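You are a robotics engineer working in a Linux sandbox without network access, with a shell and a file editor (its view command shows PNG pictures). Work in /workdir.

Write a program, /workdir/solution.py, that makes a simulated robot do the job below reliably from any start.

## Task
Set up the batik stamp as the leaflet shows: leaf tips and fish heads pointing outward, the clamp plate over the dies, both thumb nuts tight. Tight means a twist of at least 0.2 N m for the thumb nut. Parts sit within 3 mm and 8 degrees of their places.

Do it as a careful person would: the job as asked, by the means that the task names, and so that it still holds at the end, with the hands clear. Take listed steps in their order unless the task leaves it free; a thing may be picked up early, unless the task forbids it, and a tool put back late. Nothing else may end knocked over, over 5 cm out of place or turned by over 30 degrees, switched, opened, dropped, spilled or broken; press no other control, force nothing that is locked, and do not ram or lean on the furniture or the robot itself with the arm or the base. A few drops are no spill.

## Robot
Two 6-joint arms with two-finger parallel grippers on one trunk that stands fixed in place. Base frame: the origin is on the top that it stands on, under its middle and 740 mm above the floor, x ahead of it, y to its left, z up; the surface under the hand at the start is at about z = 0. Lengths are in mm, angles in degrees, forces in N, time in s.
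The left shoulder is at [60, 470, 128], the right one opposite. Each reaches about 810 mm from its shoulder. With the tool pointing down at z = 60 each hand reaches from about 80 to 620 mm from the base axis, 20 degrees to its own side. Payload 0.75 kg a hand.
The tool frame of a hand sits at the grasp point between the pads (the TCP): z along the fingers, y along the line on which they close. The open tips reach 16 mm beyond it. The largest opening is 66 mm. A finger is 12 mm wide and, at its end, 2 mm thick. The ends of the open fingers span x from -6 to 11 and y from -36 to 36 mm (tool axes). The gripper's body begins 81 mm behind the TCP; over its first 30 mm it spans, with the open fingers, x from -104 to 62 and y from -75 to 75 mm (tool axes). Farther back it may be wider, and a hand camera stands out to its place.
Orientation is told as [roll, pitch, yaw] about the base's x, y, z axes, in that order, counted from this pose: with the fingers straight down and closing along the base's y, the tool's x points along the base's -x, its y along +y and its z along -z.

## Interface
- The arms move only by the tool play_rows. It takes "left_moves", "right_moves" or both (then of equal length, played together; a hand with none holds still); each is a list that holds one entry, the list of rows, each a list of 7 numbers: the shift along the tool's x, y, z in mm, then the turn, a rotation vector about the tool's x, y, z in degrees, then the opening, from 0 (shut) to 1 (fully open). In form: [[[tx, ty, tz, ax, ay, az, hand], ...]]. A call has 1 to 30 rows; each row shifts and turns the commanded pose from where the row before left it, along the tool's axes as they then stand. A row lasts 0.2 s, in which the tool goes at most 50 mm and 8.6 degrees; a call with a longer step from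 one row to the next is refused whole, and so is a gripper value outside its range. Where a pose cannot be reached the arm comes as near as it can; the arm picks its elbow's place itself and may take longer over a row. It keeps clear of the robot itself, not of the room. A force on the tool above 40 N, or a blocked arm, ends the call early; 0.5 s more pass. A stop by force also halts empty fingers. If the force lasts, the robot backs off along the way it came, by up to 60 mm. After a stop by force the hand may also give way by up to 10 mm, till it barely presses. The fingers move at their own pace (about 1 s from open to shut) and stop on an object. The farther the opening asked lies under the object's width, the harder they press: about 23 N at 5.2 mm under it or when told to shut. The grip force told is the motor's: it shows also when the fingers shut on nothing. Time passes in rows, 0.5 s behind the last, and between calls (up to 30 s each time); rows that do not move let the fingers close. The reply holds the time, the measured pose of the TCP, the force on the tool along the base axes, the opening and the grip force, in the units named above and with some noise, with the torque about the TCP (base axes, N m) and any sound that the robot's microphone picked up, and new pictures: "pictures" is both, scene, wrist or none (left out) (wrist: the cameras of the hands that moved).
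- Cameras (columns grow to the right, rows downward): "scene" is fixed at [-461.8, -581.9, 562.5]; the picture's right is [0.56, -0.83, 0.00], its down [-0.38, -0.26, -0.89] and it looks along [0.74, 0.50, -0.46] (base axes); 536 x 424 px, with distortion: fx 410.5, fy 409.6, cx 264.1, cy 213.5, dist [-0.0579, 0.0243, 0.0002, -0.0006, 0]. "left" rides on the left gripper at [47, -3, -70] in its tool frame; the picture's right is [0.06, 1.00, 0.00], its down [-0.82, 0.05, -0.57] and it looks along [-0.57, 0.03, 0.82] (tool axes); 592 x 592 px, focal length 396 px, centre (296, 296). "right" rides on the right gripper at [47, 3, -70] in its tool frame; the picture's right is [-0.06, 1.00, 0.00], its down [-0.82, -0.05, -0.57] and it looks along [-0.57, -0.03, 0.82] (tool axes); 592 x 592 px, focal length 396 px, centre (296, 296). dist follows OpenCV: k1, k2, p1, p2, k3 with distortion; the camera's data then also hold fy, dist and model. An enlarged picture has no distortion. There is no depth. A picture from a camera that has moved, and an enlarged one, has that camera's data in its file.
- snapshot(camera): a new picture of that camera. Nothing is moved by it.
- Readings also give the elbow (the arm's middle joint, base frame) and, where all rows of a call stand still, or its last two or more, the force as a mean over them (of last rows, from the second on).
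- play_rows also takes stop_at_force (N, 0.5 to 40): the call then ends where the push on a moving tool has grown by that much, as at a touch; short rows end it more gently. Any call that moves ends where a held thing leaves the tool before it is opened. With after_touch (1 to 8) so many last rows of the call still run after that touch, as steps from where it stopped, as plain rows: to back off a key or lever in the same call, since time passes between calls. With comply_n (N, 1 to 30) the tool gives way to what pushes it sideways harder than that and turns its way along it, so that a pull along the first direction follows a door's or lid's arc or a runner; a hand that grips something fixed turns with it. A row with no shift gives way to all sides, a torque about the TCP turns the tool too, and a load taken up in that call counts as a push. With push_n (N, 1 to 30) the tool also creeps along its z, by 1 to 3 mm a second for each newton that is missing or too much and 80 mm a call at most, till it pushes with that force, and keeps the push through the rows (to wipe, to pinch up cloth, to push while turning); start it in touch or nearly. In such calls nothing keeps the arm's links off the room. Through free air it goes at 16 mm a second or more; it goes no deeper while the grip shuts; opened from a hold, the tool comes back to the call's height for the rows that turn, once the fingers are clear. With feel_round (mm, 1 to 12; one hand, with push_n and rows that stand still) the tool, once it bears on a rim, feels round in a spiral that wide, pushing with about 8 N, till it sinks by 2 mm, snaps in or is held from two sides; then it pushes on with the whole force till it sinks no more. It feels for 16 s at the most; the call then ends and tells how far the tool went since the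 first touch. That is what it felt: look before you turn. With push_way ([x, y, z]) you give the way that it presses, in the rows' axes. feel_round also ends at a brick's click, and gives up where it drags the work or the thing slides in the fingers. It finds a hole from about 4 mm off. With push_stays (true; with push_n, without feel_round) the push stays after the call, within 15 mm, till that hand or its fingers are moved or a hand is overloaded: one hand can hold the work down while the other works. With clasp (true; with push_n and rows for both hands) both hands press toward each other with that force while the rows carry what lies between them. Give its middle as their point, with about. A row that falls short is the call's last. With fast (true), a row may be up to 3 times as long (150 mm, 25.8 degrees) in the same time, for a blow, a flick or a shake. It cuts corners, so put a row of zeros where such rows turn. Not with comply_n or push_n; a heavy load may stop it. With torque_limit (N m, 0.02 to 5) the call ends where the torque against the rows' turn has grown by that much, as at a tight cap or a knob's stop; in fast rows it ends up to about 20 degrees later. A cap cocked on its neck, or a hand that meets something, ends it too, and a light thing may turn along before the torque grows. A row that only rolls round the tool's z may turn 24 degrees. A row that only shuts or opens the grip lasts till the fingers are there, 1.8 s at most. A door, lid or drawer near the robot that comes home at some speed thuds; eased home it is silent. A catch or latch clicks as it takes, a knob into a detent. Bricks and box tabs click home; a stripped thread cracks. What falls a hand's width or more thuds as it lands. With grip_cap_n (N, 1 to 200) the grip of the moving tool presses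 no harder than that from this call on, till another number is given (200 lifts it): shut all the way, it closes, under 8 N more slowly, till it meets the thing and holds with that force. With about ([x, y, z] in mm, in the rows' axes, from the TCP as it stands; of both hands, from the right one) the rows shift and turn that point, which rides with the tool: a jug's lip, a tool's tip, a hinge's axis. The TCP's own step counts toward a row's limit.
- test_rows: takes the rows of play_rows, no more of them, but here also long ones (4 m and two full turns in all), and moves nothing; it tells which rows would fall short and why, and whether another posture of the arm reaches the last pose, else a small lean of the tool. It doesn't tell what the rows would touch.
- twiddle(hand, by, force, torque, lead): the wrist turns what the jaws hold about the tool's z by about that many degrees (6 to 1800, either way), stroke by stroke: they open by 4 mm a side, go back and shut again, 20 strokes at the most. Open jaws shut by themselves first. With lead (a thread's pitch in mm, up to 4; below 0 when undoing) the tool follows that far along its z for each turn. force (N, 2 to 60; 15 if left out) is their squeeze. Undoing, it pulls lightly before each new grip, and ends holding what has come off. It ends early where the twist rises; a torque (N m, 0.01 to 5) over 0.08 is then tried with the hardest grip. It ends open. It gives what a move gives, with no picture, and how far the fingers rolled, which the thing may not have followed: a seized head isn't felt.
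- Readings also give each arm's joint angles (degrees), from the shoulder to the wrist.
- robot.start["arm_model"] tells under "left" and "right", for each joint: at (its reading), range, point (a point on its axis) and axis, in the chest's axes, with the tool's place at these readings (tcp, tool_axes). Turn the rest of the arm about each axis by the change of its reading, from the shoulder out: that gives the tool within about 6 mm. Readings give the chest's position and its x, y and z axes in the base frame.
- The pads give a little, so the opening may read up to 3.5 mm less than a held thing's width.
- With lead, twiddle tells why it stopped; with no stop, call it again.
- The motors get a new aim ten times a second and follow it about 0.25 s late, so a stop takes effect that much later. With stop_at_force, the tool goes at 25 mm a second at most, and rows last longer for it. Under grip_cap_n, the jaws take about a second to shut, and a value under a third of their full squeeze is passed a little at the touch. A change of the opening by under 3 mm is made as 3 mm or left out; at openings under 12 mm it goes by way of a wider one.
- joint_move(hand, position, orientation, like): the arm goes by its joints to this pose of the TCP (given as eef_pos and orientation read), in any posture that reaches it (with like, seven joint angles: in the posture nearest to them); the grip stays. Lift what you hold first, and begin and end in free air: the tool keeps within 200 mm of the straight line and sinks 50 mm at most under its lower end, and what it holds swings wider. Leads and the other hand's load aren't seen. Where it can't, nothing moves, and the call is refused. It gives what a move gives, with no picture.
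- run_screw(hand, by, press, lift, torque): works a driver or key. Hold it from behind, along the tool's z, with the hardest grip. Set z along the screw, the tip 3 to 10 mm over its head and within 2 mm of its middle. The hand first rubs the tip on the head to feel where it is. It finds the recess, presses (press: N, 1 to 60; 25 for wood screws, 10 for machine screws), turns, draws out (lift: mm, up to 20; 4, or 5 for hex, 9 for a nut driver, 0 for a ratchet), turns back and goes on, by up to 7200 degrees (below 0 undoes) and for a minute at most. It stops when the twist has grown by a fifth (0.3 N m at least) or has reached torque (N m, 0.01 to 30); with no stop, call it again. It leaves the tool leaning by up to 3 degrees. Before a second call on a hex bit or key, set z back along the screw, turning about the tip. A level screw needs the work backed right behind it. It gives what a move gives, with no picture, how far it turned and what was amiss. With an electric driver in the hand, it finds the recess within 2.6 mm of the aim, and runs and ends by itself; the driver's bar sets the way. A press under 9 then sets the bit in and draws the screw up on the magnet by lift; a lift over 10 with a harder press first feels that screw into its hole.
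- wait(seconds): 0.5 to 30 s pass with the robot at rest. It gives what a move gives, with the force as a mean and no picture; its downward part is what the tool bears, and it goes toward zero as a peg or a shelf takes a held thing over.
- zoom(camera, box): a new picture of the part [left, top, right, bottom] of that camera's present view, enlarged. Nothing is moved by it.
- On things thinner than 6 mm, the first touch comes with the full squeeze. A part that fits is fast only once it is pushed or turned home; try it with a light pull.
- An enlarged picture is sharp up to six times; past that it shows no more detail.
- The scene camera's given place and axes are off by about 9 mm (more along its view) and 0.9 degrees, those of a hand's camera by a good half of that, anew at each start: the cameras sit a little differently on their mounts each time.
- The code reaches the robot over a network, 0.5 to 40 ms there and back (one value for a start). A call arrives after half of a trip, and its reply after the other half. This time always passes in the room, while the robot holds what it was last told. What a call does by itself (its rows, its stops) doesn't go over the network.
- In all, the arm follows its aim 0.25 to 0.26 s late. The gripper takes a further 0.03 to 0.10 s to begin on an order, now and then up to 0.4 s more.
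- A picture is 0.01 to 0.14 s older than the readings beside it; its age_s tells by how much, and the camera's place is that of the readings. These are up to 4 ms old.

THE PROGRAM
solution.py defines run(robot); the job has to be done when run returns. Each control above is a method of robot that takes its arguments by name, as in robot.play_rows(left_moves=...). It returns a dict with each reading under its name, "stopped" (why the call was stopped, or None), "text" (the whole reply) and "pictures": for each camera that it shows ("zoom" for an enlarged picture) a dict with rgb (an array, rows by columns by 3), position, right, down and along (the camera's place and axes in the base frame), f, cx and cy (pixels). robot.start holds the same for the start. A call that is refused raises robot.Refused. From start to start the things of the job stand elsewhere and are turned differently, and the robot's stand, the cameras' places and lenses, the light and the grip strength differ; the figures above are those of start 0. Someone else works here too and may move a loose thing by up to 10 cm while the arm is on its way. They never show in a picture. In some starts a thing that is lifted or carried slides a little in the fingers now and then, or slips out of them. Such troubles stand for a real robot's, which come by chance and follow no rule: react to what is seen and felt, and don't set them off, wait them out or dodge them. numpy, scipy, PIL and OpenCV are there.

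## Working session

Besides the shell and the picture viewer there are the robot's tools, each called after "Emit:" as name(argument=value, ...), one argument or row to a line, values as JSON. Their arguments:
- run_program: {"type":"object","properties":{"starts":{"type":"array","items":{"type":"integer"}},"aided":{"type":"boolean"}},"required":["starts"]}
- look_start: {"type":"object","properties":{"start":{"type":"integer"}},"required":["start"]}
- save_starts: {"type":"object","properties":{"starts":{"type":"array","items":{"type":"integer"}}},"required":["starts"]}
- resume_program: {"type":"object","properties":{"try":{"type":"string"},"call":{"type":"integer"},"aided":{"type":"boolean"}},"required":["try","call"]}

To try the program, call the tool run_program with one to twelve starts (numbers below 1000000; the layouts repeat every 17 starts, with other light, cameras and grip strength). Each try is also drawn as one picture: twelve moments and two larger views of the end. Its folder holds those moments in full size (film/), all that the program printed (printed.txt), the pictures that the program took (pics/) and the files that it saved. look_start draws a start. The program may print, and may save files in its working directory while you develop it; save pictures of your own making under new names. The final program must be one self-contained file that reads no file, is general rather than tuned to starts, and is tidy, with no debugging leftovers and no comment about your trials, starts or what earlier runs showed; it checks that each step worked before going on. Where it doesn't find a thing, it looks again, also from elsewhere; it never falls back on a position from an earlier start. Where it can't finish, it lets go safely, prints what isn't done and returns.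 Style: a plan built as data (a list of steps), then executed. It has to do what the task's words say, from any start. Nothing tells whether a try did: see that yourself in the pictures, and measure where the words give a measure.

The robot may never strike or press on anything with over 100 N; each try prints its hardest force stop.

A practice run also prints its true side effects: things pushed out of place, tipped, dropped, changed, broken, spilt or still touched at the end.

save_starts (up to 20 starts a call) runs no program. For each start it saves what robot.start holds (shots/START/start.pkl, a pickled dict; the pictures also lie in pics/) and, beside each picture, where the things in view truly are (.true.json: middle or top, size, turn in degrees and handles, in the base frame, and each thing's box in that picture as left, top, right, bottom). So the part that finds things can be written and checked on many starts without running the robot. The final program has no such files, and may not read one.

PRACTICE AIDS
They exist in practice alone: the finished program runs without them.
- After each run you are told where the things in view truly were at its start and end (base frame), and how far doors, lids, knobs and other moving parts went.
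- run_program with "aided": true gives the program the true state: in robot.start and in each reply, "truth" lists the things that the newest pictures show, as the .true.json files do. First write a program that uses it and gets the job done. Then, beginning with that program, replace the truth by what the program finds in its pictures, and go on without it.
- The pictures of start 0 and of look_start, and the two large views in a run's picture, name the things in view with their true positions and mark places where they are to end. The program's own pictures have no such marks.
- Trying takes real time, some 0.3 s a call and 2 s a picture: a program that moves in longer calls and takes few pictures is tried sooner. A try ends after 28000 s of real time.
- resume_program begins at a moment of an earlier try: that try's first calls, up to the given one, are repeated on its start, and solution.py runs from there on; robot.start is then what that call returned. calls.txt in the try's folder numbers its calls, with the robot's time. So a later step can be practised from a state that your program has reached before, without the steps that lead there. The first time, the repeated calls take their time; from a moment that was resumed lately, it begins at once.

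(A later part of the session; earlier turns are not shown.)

```bash
cd /workdir && ls && ls runs | tail -5 && wc -l src/*.py && cat dev.sh build.sh && cat src/p0_head.py src/p1_arm.py
```

```text
build.sh
dev
dev.sh
mont.py
pics
runs
shots
solution.py
src
start0
025_start22
026_start23
026_start27
026_start28
026_start30
   87 src/p0_head.py
  196 src/p1_arm.py
  282 src/p2_vision.py
  161 src/p3_find.py
  209 src/p4_bench.py
  345 src/p5_job.py
   35 src/t_ctrl.py
   16 src/t_exp.py
   17 src/t_head.py
   24 src/t_survey.py
   61 src/tail_dev.py
   27 src/tail_log.py
 1460 total
#!/bin/sh
# usage: dev.sh [RUN CALL]
cd /workdir; ./build.sh src/tail_dev.py
[ -n "$1" ] && sed -i "s/^RESUME = None/RESUME = ('$1', $2)/" solution.py
exit 0
#!/bin/sh
cd /workdir
cat src/p[0-9]_*.py "$@" > solution.py
python -m py_compile solution.py && rm -rf __pycache__
"""Sets up the batik stamp: seven dies on their pegs, the clamp plate, two thumb nuts.

Lengths are in mm and angles in degrees. A pose is a 4 x 4 matrix in the base frame; the
pose of a part has its origin in the middle of its underside.
"""
from dataclasses import dataclass
from functools import cached_property
from itertools import product

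import cv2
import numpy as np
from numpy.linalg import inv, norm
from scipy.optimize import least_squares
from scipy.spatial.transform import Rotation


class Trouble(Exception):
    """A step did not go as it should."""


# ---------------------------------------------------------------- geometry

def wrap(angle, period=360):
    return (angle + period / 2) % period - period / 2


def heading(angle):
    """Unit vectors in the plane."""
    return np.stack([np.cos(np.radians(angle)), np.sin(np.radians(angle))], -1)


def bearing(vector):
    return np.degrees(np.arctan2(vector[..., 1], vector[..., 0]))


def shift(x=0.0, y=0.0, z=0.0):
    offset = np.stack(np.broadcast_arrays(x, y, z), -1)
    pose = np.tile(np.eye(4), offset.shape[:-1] + (1, 1))
    pose[..., :3, 3] = offset
    return pose


def turn(axis, angle):
    i, j = {"x": (1, 2), "y": (2, 0), "z": (0, 1)}[axis]
    angle = np.radians(angle)
    pose = np.tile(np.eye(4), np.shape(angle) + (1, 1))
    pose[..., i, i] = pose[..., j, j] = np.cos(angle)
    pose[..., j, i] = np.sin(angle)
    pose[..., i, j] = -np.sin(angle)
    return pose


def upright(x, y, z=0.0, yaw=0.0):
    return shift(x, y, z) @ turn("z", yaw)


def to_pose(step):
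    """The pose that a shift and a rotation vector stand for."""
    step = np.asarray(step, float)
    pose = shift(step[..., 0], step[..., 1], step[..., 2])
    pose[..., :3, :3] = Rotation.from_rotvec(step[..., 3:], degrees=True).as_matrix()
    return pose


def to_step(pose):
    spin = Rotation.from_matrix(pose[..., :3, :3]).as_rotvec(degrees=True)
    return np.concatenate([pose[..., :3, 3], spin], -1)


def apply(pose, points):
    return np.asarray(points) @ np.swapaxes(pose[..., :3, :3], -1, -2) + pose[..., None, :3, 3]


def yaw_of(pose):
    return bearing(pose[..., :2, 0])


def lean_of(pose):
    return np.degrees(np.arccos(np.clip(pose[..., 2, 2], -1, 1)))


def grid(*axes):
    """Every combination of the values, as one flat array for each axis."""
    return [a.ravel() for a in np.meshgrid(*axes, indexing="ij")]


FINGERS_DOWN = turn("y", 180)


# ---------------------------------------------------------------- the arms

JOINT_LOW = np.array([-170, -85, 14, -165, 12, -170])
JOINT_HIGH = np.array([170, 78, 160, 165, 122, 170])
JOINT_FRICTION = np.array([0.25, 0.45, 0.45, 0.2, 0.2, 0.45])
FULL_OPENING = 66.0
ROW_SHIFT, ROW_TURN = 35.0, 8.0

# Expected size of an arm's errors: joint zeros, camera mount, seat on the table.
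ERROR_SIZE = np.array([1.5, 0.7, 0.7, 2.5, 2.5, 2.5] + [4.0] * 3 + [0.4] * 3 + [2.0] * 3 + [0.25] * 3)


def sag(q):
    """How far the soft joints rest from their aim under the arm's weight."""
    slopes = np.sin(np.radians(np.cumsum(q[..., [1, 2, 4]], -1)))
    return slopes @ np.array([[0, 0.83, 0, 0, 0, 0], [0, 0.57, 0.8, 0, 0, 0], [0, 0.13, 0.2, 0, 0, 0]])


class Arm:
    """One arm. Postures q are joint angles as read; pose(q) is where the tool truly is."""

    def __init__(self, robot, side):
        self.robot, self.side = robot, side
        start = robot.start
        model = start["arm_model"][side]
        chest = shift(*start["chest position"])
        chest[:3, :3] = np.transpose(start["chest axes"])
        points = apply(chest, [model["point"][i] for i in (1, 3, 5)] + [model["tcp"]])
        self.shoulder = points[0]
        self.links = norm(np.diff(points, axis=0), axis=1)
        self.errors = np.zeros(len(ERROR_SIZE))
        self.take_reading(start)
        self.lens = inv(self.chain(self.q)[-1]) @ camera_pose(start["pictures"][side])
        self.aim = self.q - sag(self.q)
        self.jaws = FULL_OPENING
        self.load = np.zeros((0, 4))

    def chain(self, q):
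        """Frames of elbow, wrist and tool."""
        upper, fore, hand = self.links
        waist = shift(*self.shoulder) @ turn("z", q[..., 0])
        elbow = waist @ turn("y", q[..., 1]) @ shift(z=upper)
        wrist = elbow @ turn("y", q[..., 2]) @ shift(z=fore)
        tool = wrist @ turn("z", q[..., 3]) @ turn("y", q[..., 4]) @ turn("z", q[..., 5])
        return elbow, wrist, tool @ shift(z=hand)

    def unchain(self, tool):
        upper, fore, hand = self.links
        to_wrist = tool[..., :3, 3] - hand * tool[..., :3, 2] - self.shoulder
        cosine = (norm(to_wrist, axis=-1) ** 2 - upper ** 2 - fore ** 2) / (2 * upper * fore)
        bend = np.arccos(np.clip(cosine, -1, 1))
        lift = (np.arctan2(norm(to_wrist[..., :2], axis=-1), to_wrist[..., 2])
                - np.arctan2(fore * np.sin(bend), upper + fore * np.cos(bend)))
        waist, lift, bend = bearing(to_wrist), np.degrees(lift), np.degrees(bend)
        rest = turn("y", -lift - bend) @ turn("z", -waist) @ tool
        roll = np.degrees(np.arctan2(rest[..., 2, 1], -rest[..., 2, 0]))
        return np.stack([waist, lift, bend, bearing(rest[..., :2, 2]), lean_of(rest), roll], -1)

    def seat(self):
        return shift(*self.shoulder) @ to_pose(self.errors[12:]) @ shift(*-self.shoulder)

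    def pose(self, q=None):
        q = self.q if q is None else q
        return self.seat() @ self.chain(q + self.errors[:6])[-1]

    def mount(self):
        return self.lens @ to_pose(self.errors[6:12])

    def solve(self, pose):
        return self.unchain(inv(self.seat()) @ pose) - self.errors[:6]

    def take_reading(self, reply):
        self.reply = reply
        roll, pitch, yaw = reply[self.side + "_orientation"]
        self.q = self.unchain(upright(*reply[self.side + "_eef_pos"], yaw)
                              @ turn("y", pitch) @ turn("x", roll) @ FINGERS_DOWN)
        self.opening = reply[self.side + "_opening"]
        self.force = np.array(reply[self.side + "_ft_force"])
        self.twist = reply[self.side + "_ft_torque"][2]

    def call(self, control, **arguments):
        try:
            reply = getattr(self.robot, control)(**arguments)
        except self.robot.Refused as refusal:
            raise Trouble(f"{control} was refused: {refusal}") from refusal
        self.take_reading(reply)
        return reply

    def play(self, aims, **options):
        """Sends the joints' aim through these postures, one to a row; tells whether it got through."""
        for first in range(0, len(aims), 30):
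            part = np.vstack([self.aim, aims[first:first + 30]])
            poses = self.chain(part)[-1]
            rows = [[*map(float, step), self.jaws / FULL_OPENING]
                    for step in to_step(inv(poses[:-1]) @ poses[1:])]
            reply = self.call("play_rows", **{self.side + "_moves": [rows]}, **options)
            self.aim = part[-1]
            if reply["stopped"] or "out of reach" in reply["text"]:
                self.aim = self.q - sag(self.q)
                if reply["stopped"]:
                    raise Trouble(f"the {self.side} arm was stopped: {reply['stopped']}")
                note("SHORT", reply["text"][reply["text"].index("out of reach"):][:160])
                return False
        return True

    def follow(self, path, pace=1.0):
        """Runs along a finely divided path of postures, leading each joint by its friction."""
        path = np.asarray(path)
        way = np.clip(path[-1] - path[-min(6, len(path))], -1, 1)
        lead = np.linspace(self.aim - path[0] + sag(path[0]), way * JOINT_FRICTION, len(path))
        aims = path - sag(path) + lead
        poses = self.chain(aims)[-1]
        steps = to_step(inv(poses[:-1]) @ poses[1:])
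        effort = np.maximum(norm(steps[:, :3], axis=1) / (ROW_SHIFT * pace),
                            norm(steps[:, 3:], axis=1) / ROW_TURN)
        along = np.r_[0, np.cumsum(effort + 1e-6)]
        sizes = np.r_[0.5, np.ones(int(along[-1])), 0.6, 0.2]
        marks = np.cumsum(sizes) / sizes.sum() * along[-1]
        if not self.play(np.stack([np.interp(marks, along, joint) for joint in aims.T], -1)):
            raise Trouble(f"the {self.side} arm cannot reach that far")
        self.aim = self.aim + 0.3 * np.clip(self.q - path[-1], -1.5, 1.5)

    def glide(self, pose, pace=0.4):
        """Moves the tool in a straight line."""
        here = self.pose()
        path = self.solve(here @ to_pose(np.linspace(0, to_step(inv(here) @ pose), 12)))
        self.follow(np.clip(path, JOINT_LOW - 3, JOINT_HIGH + 3), pace)

    def settle(self, goal, near, point=(0, 0, 0), rounds=8):
        """Brings a point of the tool within near of where the posture goal has it.

        A dying wiggle frees the joints from their friction; what is left is corrected."""
        wiggle = np.outer(np.r_[np.linspace(2.6, 0.3, 10) * np.tile([1, -1], 5), 0],
                          JOINT_FRICTION * [1, -1, 1, 1, 1, 1])
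        for number in range(rounds):
            self.play(goal - sag(goal) + wiggle)
            level = np.r_[self.q[0], goal[1], self.q[2:]]
            here, there, wanted = apply(self.pose(np.array([self.q, level, goal])), [point])[:, 0]
            off = there - wanted
            if norm(off[:2]) < near * (1 + 0.1 * number) and abs(here[2] - wanted[2]) < 5:
                break
            trust = max(0.4, 0.8 * 0.75 ** number) * np.array([1, 1, 1, 0.7, 0.4, 1])
            self.aim = self.aim + trust * np.clip(self.q - goal, -2, 2)
        return norm(off[:2])

    def lever(self, q):
        """How far the tool sinks for a degree of the shoulder."""
        return np.radians(norm((self.pose(q)[:3, 3] - self.shoulder)[:2]))

    def hover(self, pose, height, near, point=(0, 0, 0)):
        """Comes to rest where the shoulder alone, sinking by height, leads to the pose."""
        goal = self.solve(pose)
        goal[1] -= height / self.lever(goal)
        if norm((self.pose() - self.pose(goal))[:3, 3]) > 10:
            self.glide(shift(z=4) @ self.pose(goal))
        return self.settle(goal, near, point)

    def sink(self, height, press=3.0, point=(0, 0, 0)):
        """Lowers a point of the tool to a height, and gives how far it stays above it.

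        Only the shoulder moves, so the point keeps its line. Its aim goes at most press deeper."""
        def left():
            return apply(self.pose(), [point])[0, 2] - height

        shoulder, lever, lead = np.eye(6)[1], self.lever(self.q), 0.7 * JOINT_FRICTION[1]
        allowed = (left() + press) / lever + JOINT_FRICTION[1]
        for _ in range(5):
            step = min(left() / lever + lead, allowed)
            if left() < 0.6 or step < 0.02:
                break
            self.play(np.linspace(self.aim, self.aim + step * shoulder, 2 + int(step * lever / 3))[1:])
            allowed, lead = allowed - step, 0
        return left()

    def roll(self, angle, row=22, **options):
        """Turns the wrist alone to this angle; tells whether it got there unstopped."""
        count = 1 + int(abs(angle - self.aim[5]) / row)
        rows = [[0] * 5 + [float(angle - self.aim[5]) / count, self.jaws / FULL_OPENING]] * count
        stopped = self.call("play_rows", **{self.side + "_moves": [rows]}, **options)["stopped"]
        self.aim = self.q - sag(self.q) if stopped else np.r_[self.aim[:5], angle]
        return not stopped

    def feel(self, width, push):
        """Feels round on a rim until the held part sinks in."""
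        self.roll(self.aim[5], push_n=push, feel_round=width)
        self.aim = self.q - sag(self.q)

    def set_jaws(self, opening, **options):
        self.jaws = opening
        self.play([self.aim], **options)

    def look(self):
        self.play([self.aim], pictures="wrist")
        return View(self)
```

```bash
cd /workdir && cat src/p5_job.py src/tail_dev.py
```

```text
# ---------------------------------------------------------------- the job

SURVEY_STATIONS = [(230, 280), (330, 90), (130, 190), (380, 340)]
SURVEY_ROLLS = [150, 90, 30, -30, -90, -150]
# Roll of the wrist, distance and lean of the tool for the calibrating views of the block.
BLOCK_VIEWS = [(-140, 200, 15), (-100, 240, -8), (-60, 170, 0), (-20, 190, 32), (20, 260, 10),
               (60, 170, 0), (100, 240, -8), (140, 200, 20)]
TILTS = [0, -10, 10, -20, 20, -30, 30]
STROKE, THREAD_START, THREAD_PITCH = 150.0, 6.0, 1.0
LEAST_TWIST, WANTED_TWIST = 0.25, 0.38
ATTEMPTS = 5


class Job:
    def __init__(self, robot):
        self.arms = [Arm(robot, side) for side in ("left", "right")]
        self.bench = Bench(self.arms)
        self.held, self.holder = None, None

    # ---- getting about

    def station(self, arm, x, y):
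        """The posture high over a point on the arm's own side."""
        return arm.solve(upright(x, np.copysign(y, arm.shoulder[1]), 290) @ FINGERS_DOWN)

    def park(self, arm):
        posture = self.station(arm, 280, 420)
        if np.abs(arm.q - posture)[:3].max() > 4:
            arm.follow(self.bench.route(arm, posture))

    def go(self, arm, posture, pace=1.0):
        for other in self.arms:
            if other is not arm:
                self.park(other)
        arm.follow(self.bench.route(arm, posture), pace)

    def look_at(self, arm, target, roll, distance, lean):
        """A view of the target from about this side and distance, or None if out of reach."""
        leans = lean + np.arange(0, 45, 5.0)
        tools = turn("z", bearing(target - arm.shoulder)) @ turn("y", 180 - leans) @ turn("z", roll)
        sight = apply(turn("y", -14), [(0, 0, distance)])[0] + arm.lens[:3, 3]
        postures = arm.solve(shift(*target) @ tools @ shift(*-sight))
        room = self.bench.room(arm, postures, hand_spheres(FULL_OPENING), self.bench.prisms())
        able = within_limits(postures) & (postures[:, 2] > 26) & (room > ROUTE_ROOM)
        if not able.any():
            return None
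        arm.jaws = FULL_OPENING
        self.go(arm, postures[np.argmax(able)])
        return arm.look()

    def survey(self, station):
        views = []
        for arm in self.arms:
            arm.jaws = FULL_OPENING
            for roll in SURVEY_ROLLS:
                self.go(arm, np.r_[self.station(arm, *station)[:5], roll])
                views.append(arm.look())
        return views

    # ---- getting to know the table

    def get_bearings(self):
        """Finds the block and calibrates both arms and their cameras on it."""
        bench, views, sightings = self.bench, [], []

        def sight_block(view):
            match = view and find_outline(view, "block", 0)
            if match:
                bench.block = match.pose if bench.block is None else bench.block
                sightings.append((view, inv(view.camera()) @ match.pose, match.information))

        def sighted(times):
            return all(sum(each[0].arm is arm for each in sightings) >= times for arm in self.arms)

        self.clear_hands()
        for station in SURVEY_STATIONS:
            new = self.survey(station)
            views += new
            for arm in self.arms:
                arm.table_hue = table_hue([view for view in views if view.arm is arm])
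            for view in new:
                sight_block(view)
            if sighted(1):
                break
        else:
            raise Trouble("the block was not found")
        bench.block = calibrate(self.arms, sightings, bench.block)
        self.take_stock(views)
        for arm, (roll, distance, lean) in product(self.arms, BLOCK_VIEWS):
            view = self.look_at(arm, bench.block[:3, 3] + [0, 0, DISC_TOP], roll, distance, lean)
            sight_block(view)
        if not sighted(5):
            raise Trouble("the block was seen too seldom to calibrate the arms")
        bench.block = calibrate(self.arms, sightings, bench.block)
        self.take_stock(views)

    def take_stock(self, views):
        for view in views:
            self.bench.notice(view)
        if not self.fitted("plate"):
            self.notice_plate(views)
        self.bench.map_ground(views)

    def notice_plate(self, views):
        matches = [match for view in views if (match := find_outline(view, "plate", REST_HEIGHT))]
        if matches:
            pose = max(matches, key=lambda match: np.trace(match.information)).pose
            self.bench.loose = [part for part in self.bench.loose if part.kind != "plate"]
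            self.bench.loose.append(Part("plate", pose))
            self.bench.rest = upright(*pose[:2, 3], 0, yaw_of(pose))
            return self.bench.loose[-1:]
        return []

    def fitted(self, kind):
        return [part for part in self.bench.fitted if part.kind == kind]

    def loose(self, kind):
        """The loose parts of a kind; the table is searched again where there is none."""
        for station in [*SURVEY_STATIONS, None]:
            parts = [part for part in self.bench.loose if part.kind == kind]
            if parts:
                return parts
            if station is None:
                raise Trouble(f"no loose {kind} was found")
            self.take_stock(self.survey(station))

    def free_places(self, kind):
        places = PEGS.get(kind) or (STUDS if kind == "nut" else [shift(z=PLATE_SEAT)])
        places = [self.bench.block @ place for place in places]
        return [place for place in places if all(part.gap(place) > 10 for part in self.fitted(kind))]

    # ---- taking parts

    def plan_relay(self, part, goals, tilts):
        """A move to a free spot of the table from which a goal can be reached."""
        spots = upright(*grid(np.arange(40, 500, 20), np.arange(-400, 401, 20)))
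        others = self.bench.prisms([other for other in self.bench.loose if other is not part])
        ground = sample(self.bench.open_ground, ((spots[:, :2, 3] - MAP_CORNER) / MAP_STEP)[None])[0]
        spots = spots[(distance_to(others, spots[:, :3, 3]) > 45) & (ground > 70)]
        way = sum(norm(spots[:, :2, 3] - end[:2, 3], axis=1) ** 2 for end in (part.pose, goals[0]))
        options = []
        for spot in spots[np.argsort(way)]:
            onward = plan_move(self.bench, self.arms, Part(part.kind, spot), goals, tilts)
            there = onward and plan_move(self.bench, self.arms, part, [spot], TILTS)
            if there:
                options.append((onward.cost + there.cost, there))
            if len(options) == 12:
                break
        if not options:
            raise Trouble(f"the {part.kind} is out of reach")
        return min(options, key=lambda option: option[0])[1]

    def approach(self, kind, tilts):
        """Brings a hand over a loose part, and gives the part and the move planned for it."""
        bench, goals = self.bench, self.free_places(kind)
        for _ in range(8):
            part = max(self.loose(kind), key=lambda part: abs(part.pose[1, 3] - bench.block[1, 3]))
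            move = plan_move(bench, self.arms, part, goals, tilts) or self.plan_relay(part, goals, tilts)
            arm = move.arm
            arm.jaws = FULL_OPENING
            self.go(arm, arm.solve(part.pose @ move.grip @ shift(z=-APPROACH)))
            view = arm.look()
            bench.loose.remove(part)
            for seen in self.notice_plate([view]) if kind == "plate" else bench.notice(view):
                if seen.kind == kind and seen.gap(part.pose) < 10:
                    seen.pose = aligned(kind, seen.pose, part.pose)
                    if abs(yaw_of(inv(part.pose) @ seen.pose)) < 16:
                        return seen, move
        raise Trouble(f"the {kind} was never where it had been seen")

    def grasp(self, arm, part, grip):
        pose = part.pose @ grip
        arm.jaws = WIDTHS[part.kind] + JAW_PLAY
        arm.hover(pose, 10, 1.2)
        if arm.sink(pose[2, 3], 1) > 4.5:
            raise Trouble(f"the fingers did not get down beside the {part.kind}")
        arm.set_jaws(0)
        self.bench.loose.remove(part)
        self.held, self.holder = Part(part.kind, inv(arm.pose()) @ part.pose), arm
        arm.glide(pose @ shift(z=-40))
        self.check_hold(arm)

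    def check_hold(self, arm):
        """Measures how the held part sits in the fingers, and gives how far it has slid."""
        held, view = self.held, arm.look()
        if arm.opening < WIDTHS[held.kind] - 8:
            raise Trouble(f"the {held.kind} is not in the fingers")
        guess = arm.pose() @ held.pose
        pose = fit_part(view, held.kind, guess)
        if pose is None:
            raise Trouble(f"the {held.kind} is not seen in the fingers")
        held.pose = inv(arm.pose()) @ pose
        arm.load = np.pad(apply(held.pose, held.corners()), [(0, 0), (0, 1)])
        note("hold", held.kind, arm.opening, to_step(inv(guess) @ pose), held.pose[:3, 3])
        return np.abs(to_step(inv(guess) @ pose)).max()

    def carry(self, arm, goal, height):
        posture = arm.solve(shift(z=height) @ goal @ inv(self.held.pose))
        self.go(arm, posture.clip(JOINT_LOW, JOINT_HIGH), 0.7)
        self.check_hold(arm)

    def line_up(self, arm, entry, gap, near):
        """Brings the held part to rest gap above the pose in which it enters its place."""
        for _ in range(4):
            hold = self.held.pose
            off = arm.hover(entry @ inv(hold), gap, near, hold[:3, 3])
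            note("hover", off)
            if self.check_hold(arm) < 1.5:
                break

    def lower(self, arm, height):
        """Lowers the underside of the held part, where it is gripped, and gives what is left."""
        foot = apply(inv(self.held.pose), [(0, 0, 10)]) * [1, 1, 0]
        return arm.sink(height, 3, apply(self.held.pose, foot)[0])

    def let_go(self, arm):
        arm.set_jaws(WIDTHS[self.held.kind] + 8)
        self.held, arm.load = None, np.zeros((0, 4))
        arm.glide(shift(z=APPROACH) @ arm.pose())
        arm.jaws = FULL_OPENING

    def set_down(self, arm, spot):
        self.carry(arm, spot, 35)
        self.line_up(arm, spot, 10, 2)
        self.lower(arm, spot[2, 3])
        self.bench.loose.append(Part(self.held.kind, spot))
        self.let_go(arm)

    def fetch(self, kind, tilts):
        """Gets a part into a hand that can bring it to a free place, setting it down between if need be."""
        for _ in range(3):
            part, move = self.approach(kind, tilts)
            self.grasp(move.arm, part, move.grip)
            if move.goal[2, 3] > 30:
                return move.arm, move.goal
            self.set_down(move.arm, move.goal)
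        raise Trouble(f"the {kind} could not be brought within reach")

    # ---- fitting parts

    def offset(self, arm, goal):
        """Shift and turn of the held part from its goal."""
        return to_step(inv(goal) @ arm.pose() @ self.held.pose)

    def confirm(self, arm, kind, goal):
        """Looks whether the part sits in its place."""
        pose = fit_part(arm.look(), kind, goal)
        off = np.full(6, np.inf) if pose is None else to_step(inv(goal) @ pose)
        note("confirm", kind, off)
        if norm(off[:3]) > 2.5 or norm(off[3:]) > (1.5 if kind == "plate" else 4):
            raise Trouble(f"the {kind} does not sit in its place")
        self.bench.fitted.append(Part(kind, pose))

    def insert(self, arm, goal, entry, near, slack):
        """Lowers the held part to within slack of the goal; it meets its pegs at the height entry."""
        self.carry(arm, goal, entry + 32)
        for _ in range(4):
            self.line_up(arm, shift(z=entry) @ goal, 12 if self.held.kind == "plate" else 8, near)
            if self.lower(arm, goal[2, 3]) > slack:
                note("caught", self.offset(arm, goal), arm.force)
                arm.feel(4, 6)
                self.lower(arm, goal[2, 3])
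            self.check_hold(arm)
            note("sunk", self.offset(arm, goal), arm.force)
            if self.offset(arm, goal)[2] < slack:
                return
            arm.glide(shift(z=entry + 8) @ arm.pose())
        raise Trouble(f"the {self.held.kind} does not go into its place")

    def fit_die(self, kind):
        arm, goal = self.fetch(kind, TILTS)
        self.insert(arm, goal, 10, 1.0, 5)
        self.let_go(arm)
        self.confirm(arm, kind, goal)

    def fit_plate(self):
        arm, goal = self.fetch("plate", TILTS)
        self.insert(arm, goal, 15, 0.7, 3.5)
        self.let_go(arm)
        self.confirm(arm, "plate", goal)

    def fit_nut(self):
        arm, goal = self.fetch("nut", [0])
        self.insert(arm, shift(z=THREAD_START) @ goal, 4, 0.6, 2)
        self.screw_down(arm)
        self.let_go(arm)
        self.confirm(arm, "nut", goal)

    def screw_down(self, arm):
        """Turns the held nut down its stud, stroke by stroke, until it is tight."""
        frictions, height = [], arm.pose()[2, 3]
        for _ in range(12):
            begin = arm.aim[5]
            free = arm.roll(STROKE, 12, torque_limit=0.15)
            note("stroke", arm.q[5], arm.twist, arm.pose()[:3, 3], arm.opening)
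            if not free and frictions and self.tighten(arm, np.mean(frictions)):
                return
            height -= THREAD_PITCH * (arm.aim[5] - begin) / 360
            arm.set_jaws(WIDTHS["nut"] + 11)
            arm.roll(-STROKE)
            frictions.append(abs(arm.twist))
            arm.sink(height, 0)
            arm.set_jaws(0)
            if arm.opening < WIDTHS["nut"] - 4:
                raise Trouble("the nut has left the fingers")
        raise Trouble("the nut does not get tight")

    def tighten(self, arm, friction):
        """Turns on in small steps; tells whether the twist, less the wrist's friction, got high enough."""
        twists = [0]
        while len(twists) < 10 and twists[-1] < WANTED_TWIST:
            arm.roll(arm.aim[5] + 2)
            twists.append(arm.twist - friction)
        note("twists", np.array(twists), friction)
        return max(twists) > LEAST_TWIST

    # ---- putting things right

    def recover(self):
        """Empties the hand safely after a failed step."""
        arm = self.holder
        if self.held is not None:
            self.let_go(arm)

    def clear_hands(self):
        for arm in self.arms:
            self.park(arm)


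PLAN = [("getting the bearings", Job.get_bearings, ()),
        ("flower die", Job.fit_die, ("flower",)),
        *[("leaf die", Job.fit_die, ("leaf",))] * 3,
        *[("fish die", Job.fit_die, ("fish",))] * 3,
        ("clamp plate", Job.fit_plate, ()),
        *[("thumb nut", Job.fit_nut, ())] * 2,
        ("clearing the hands", Job.clear_hands, ())]


def run(robot):
    job = Job(robot)
    for name, step, arguments in PLAN:
        note("STEP", name)
        step(job, *arguments)


import pickle, time, traceback
np.set_printoptions(precision=2, suppress=True, linewidth=200)
LOG, NOTES, SNAPS, JOBS = [], [], {}, []
RESUME = None
def snapshot():
    j = JOBS[0]; b = j.bench
    return dict(block=b.block, rest=b.rest, ground=b.open_ground, loose=[(p.kind, p.pose) for p in b.loose],
                fitted=[(p.kind, p.pose) for p in b.fitted], step=len([n for n in NOTES if ' STEP ' in n]) + FIRST[0],
                arms={a.side: (a.errors, getattr(a, 'table_hue', None)) for a in j.arms},
                aims={a.side: (a.aim, a.jaws) for a in j.arms})
FIRST = [0]
def note(*a):
    if a[0] == 'STEP': SNAPS[len(LOG) - 1] = snapshot()
    line = '%d ' % (len(LOG) - 1) + ' '.join(('%.2f' % x) if isinstance(x, (float, np.floating)) else str(x) for x in a)
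    NOTES.append(line)
class Spy:
    def __init__(s, robot, start):
        s.robot, s.start, s.Refused = robot, start, robot.Refused
    def __getattr__(s, name):
        def f(**kw):
            try:
                r = getattr(s.robot, name)(**kw)
            except s.Refused as e:
                LOG.append((name, kw, 'refused ' + str(e))); raise
            LOG.append((name, kw, r))
            if r.get('stopped'): note('STOP', name, r['stopped'])
            if r.get('sound'): note('SOUND', r['sound'])
            return r
        return f
_init = Job.__init__
def _keep(s, robot):
    _init(s, robot); JOBS.append(s)
    if RESUME:
        S = pickle.load(open('/workdir/runs/%s/snaps.pkl' % RESUME[0], 'rb'))[RESUME[1]]
        b = s.bench
        b.block, b.rest, b.open_ground = S['block'], S['rest'], S['ground']
        b.loose, b.fitted = [Part(*p) for p in S['loose']], [Part(*p) for p in S['fitted']]
        for a in s.arms:
            (a.errors, a.table_hue), (a.aim, a.jaws) = S['arms'][a.side], S['aims'][a.side]
            a.take_reading(robot.robot.start)
        FIRST[0] = S['step']; del PLAN[:S['step']]
Job.__init__ = _keep
_run = run
def run(robot):
    if RESUME:
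        LOG.extend(pickle.load(open('/workdir/runs/%s/log.pkl' % RESUME[0], 'rb'))[:RESUME[1] + 1])
        for i, (n, k, r) in enumerate(LOG[1:], 1):
            if not isinstance(r, str): LOG[i] = (n, k, {**r, 'pictures': {}})
    else:
        LOG.append(('start', {}, robot.start))
    try:
        _run(Spy(robot, LOG[0][2]))
    except Exception:
        note(traceback.format_exc()); print(traceback.format_exc().strip().split("\n")[-1])
    finally:
        pickle.dump(LOG, open('log.pkl', 'wb'))
        pickle.dump(snapshot(), open('state.pkl', 'wb')); pickle.dump(SNAPS, open('snaps.pkl', 'wb'))
        open('notes.txt', 'w').write('\n'.join(NOTES) + '\n')
        print('calls', len(LOG), 'cpu', round(time.process_time()))
```

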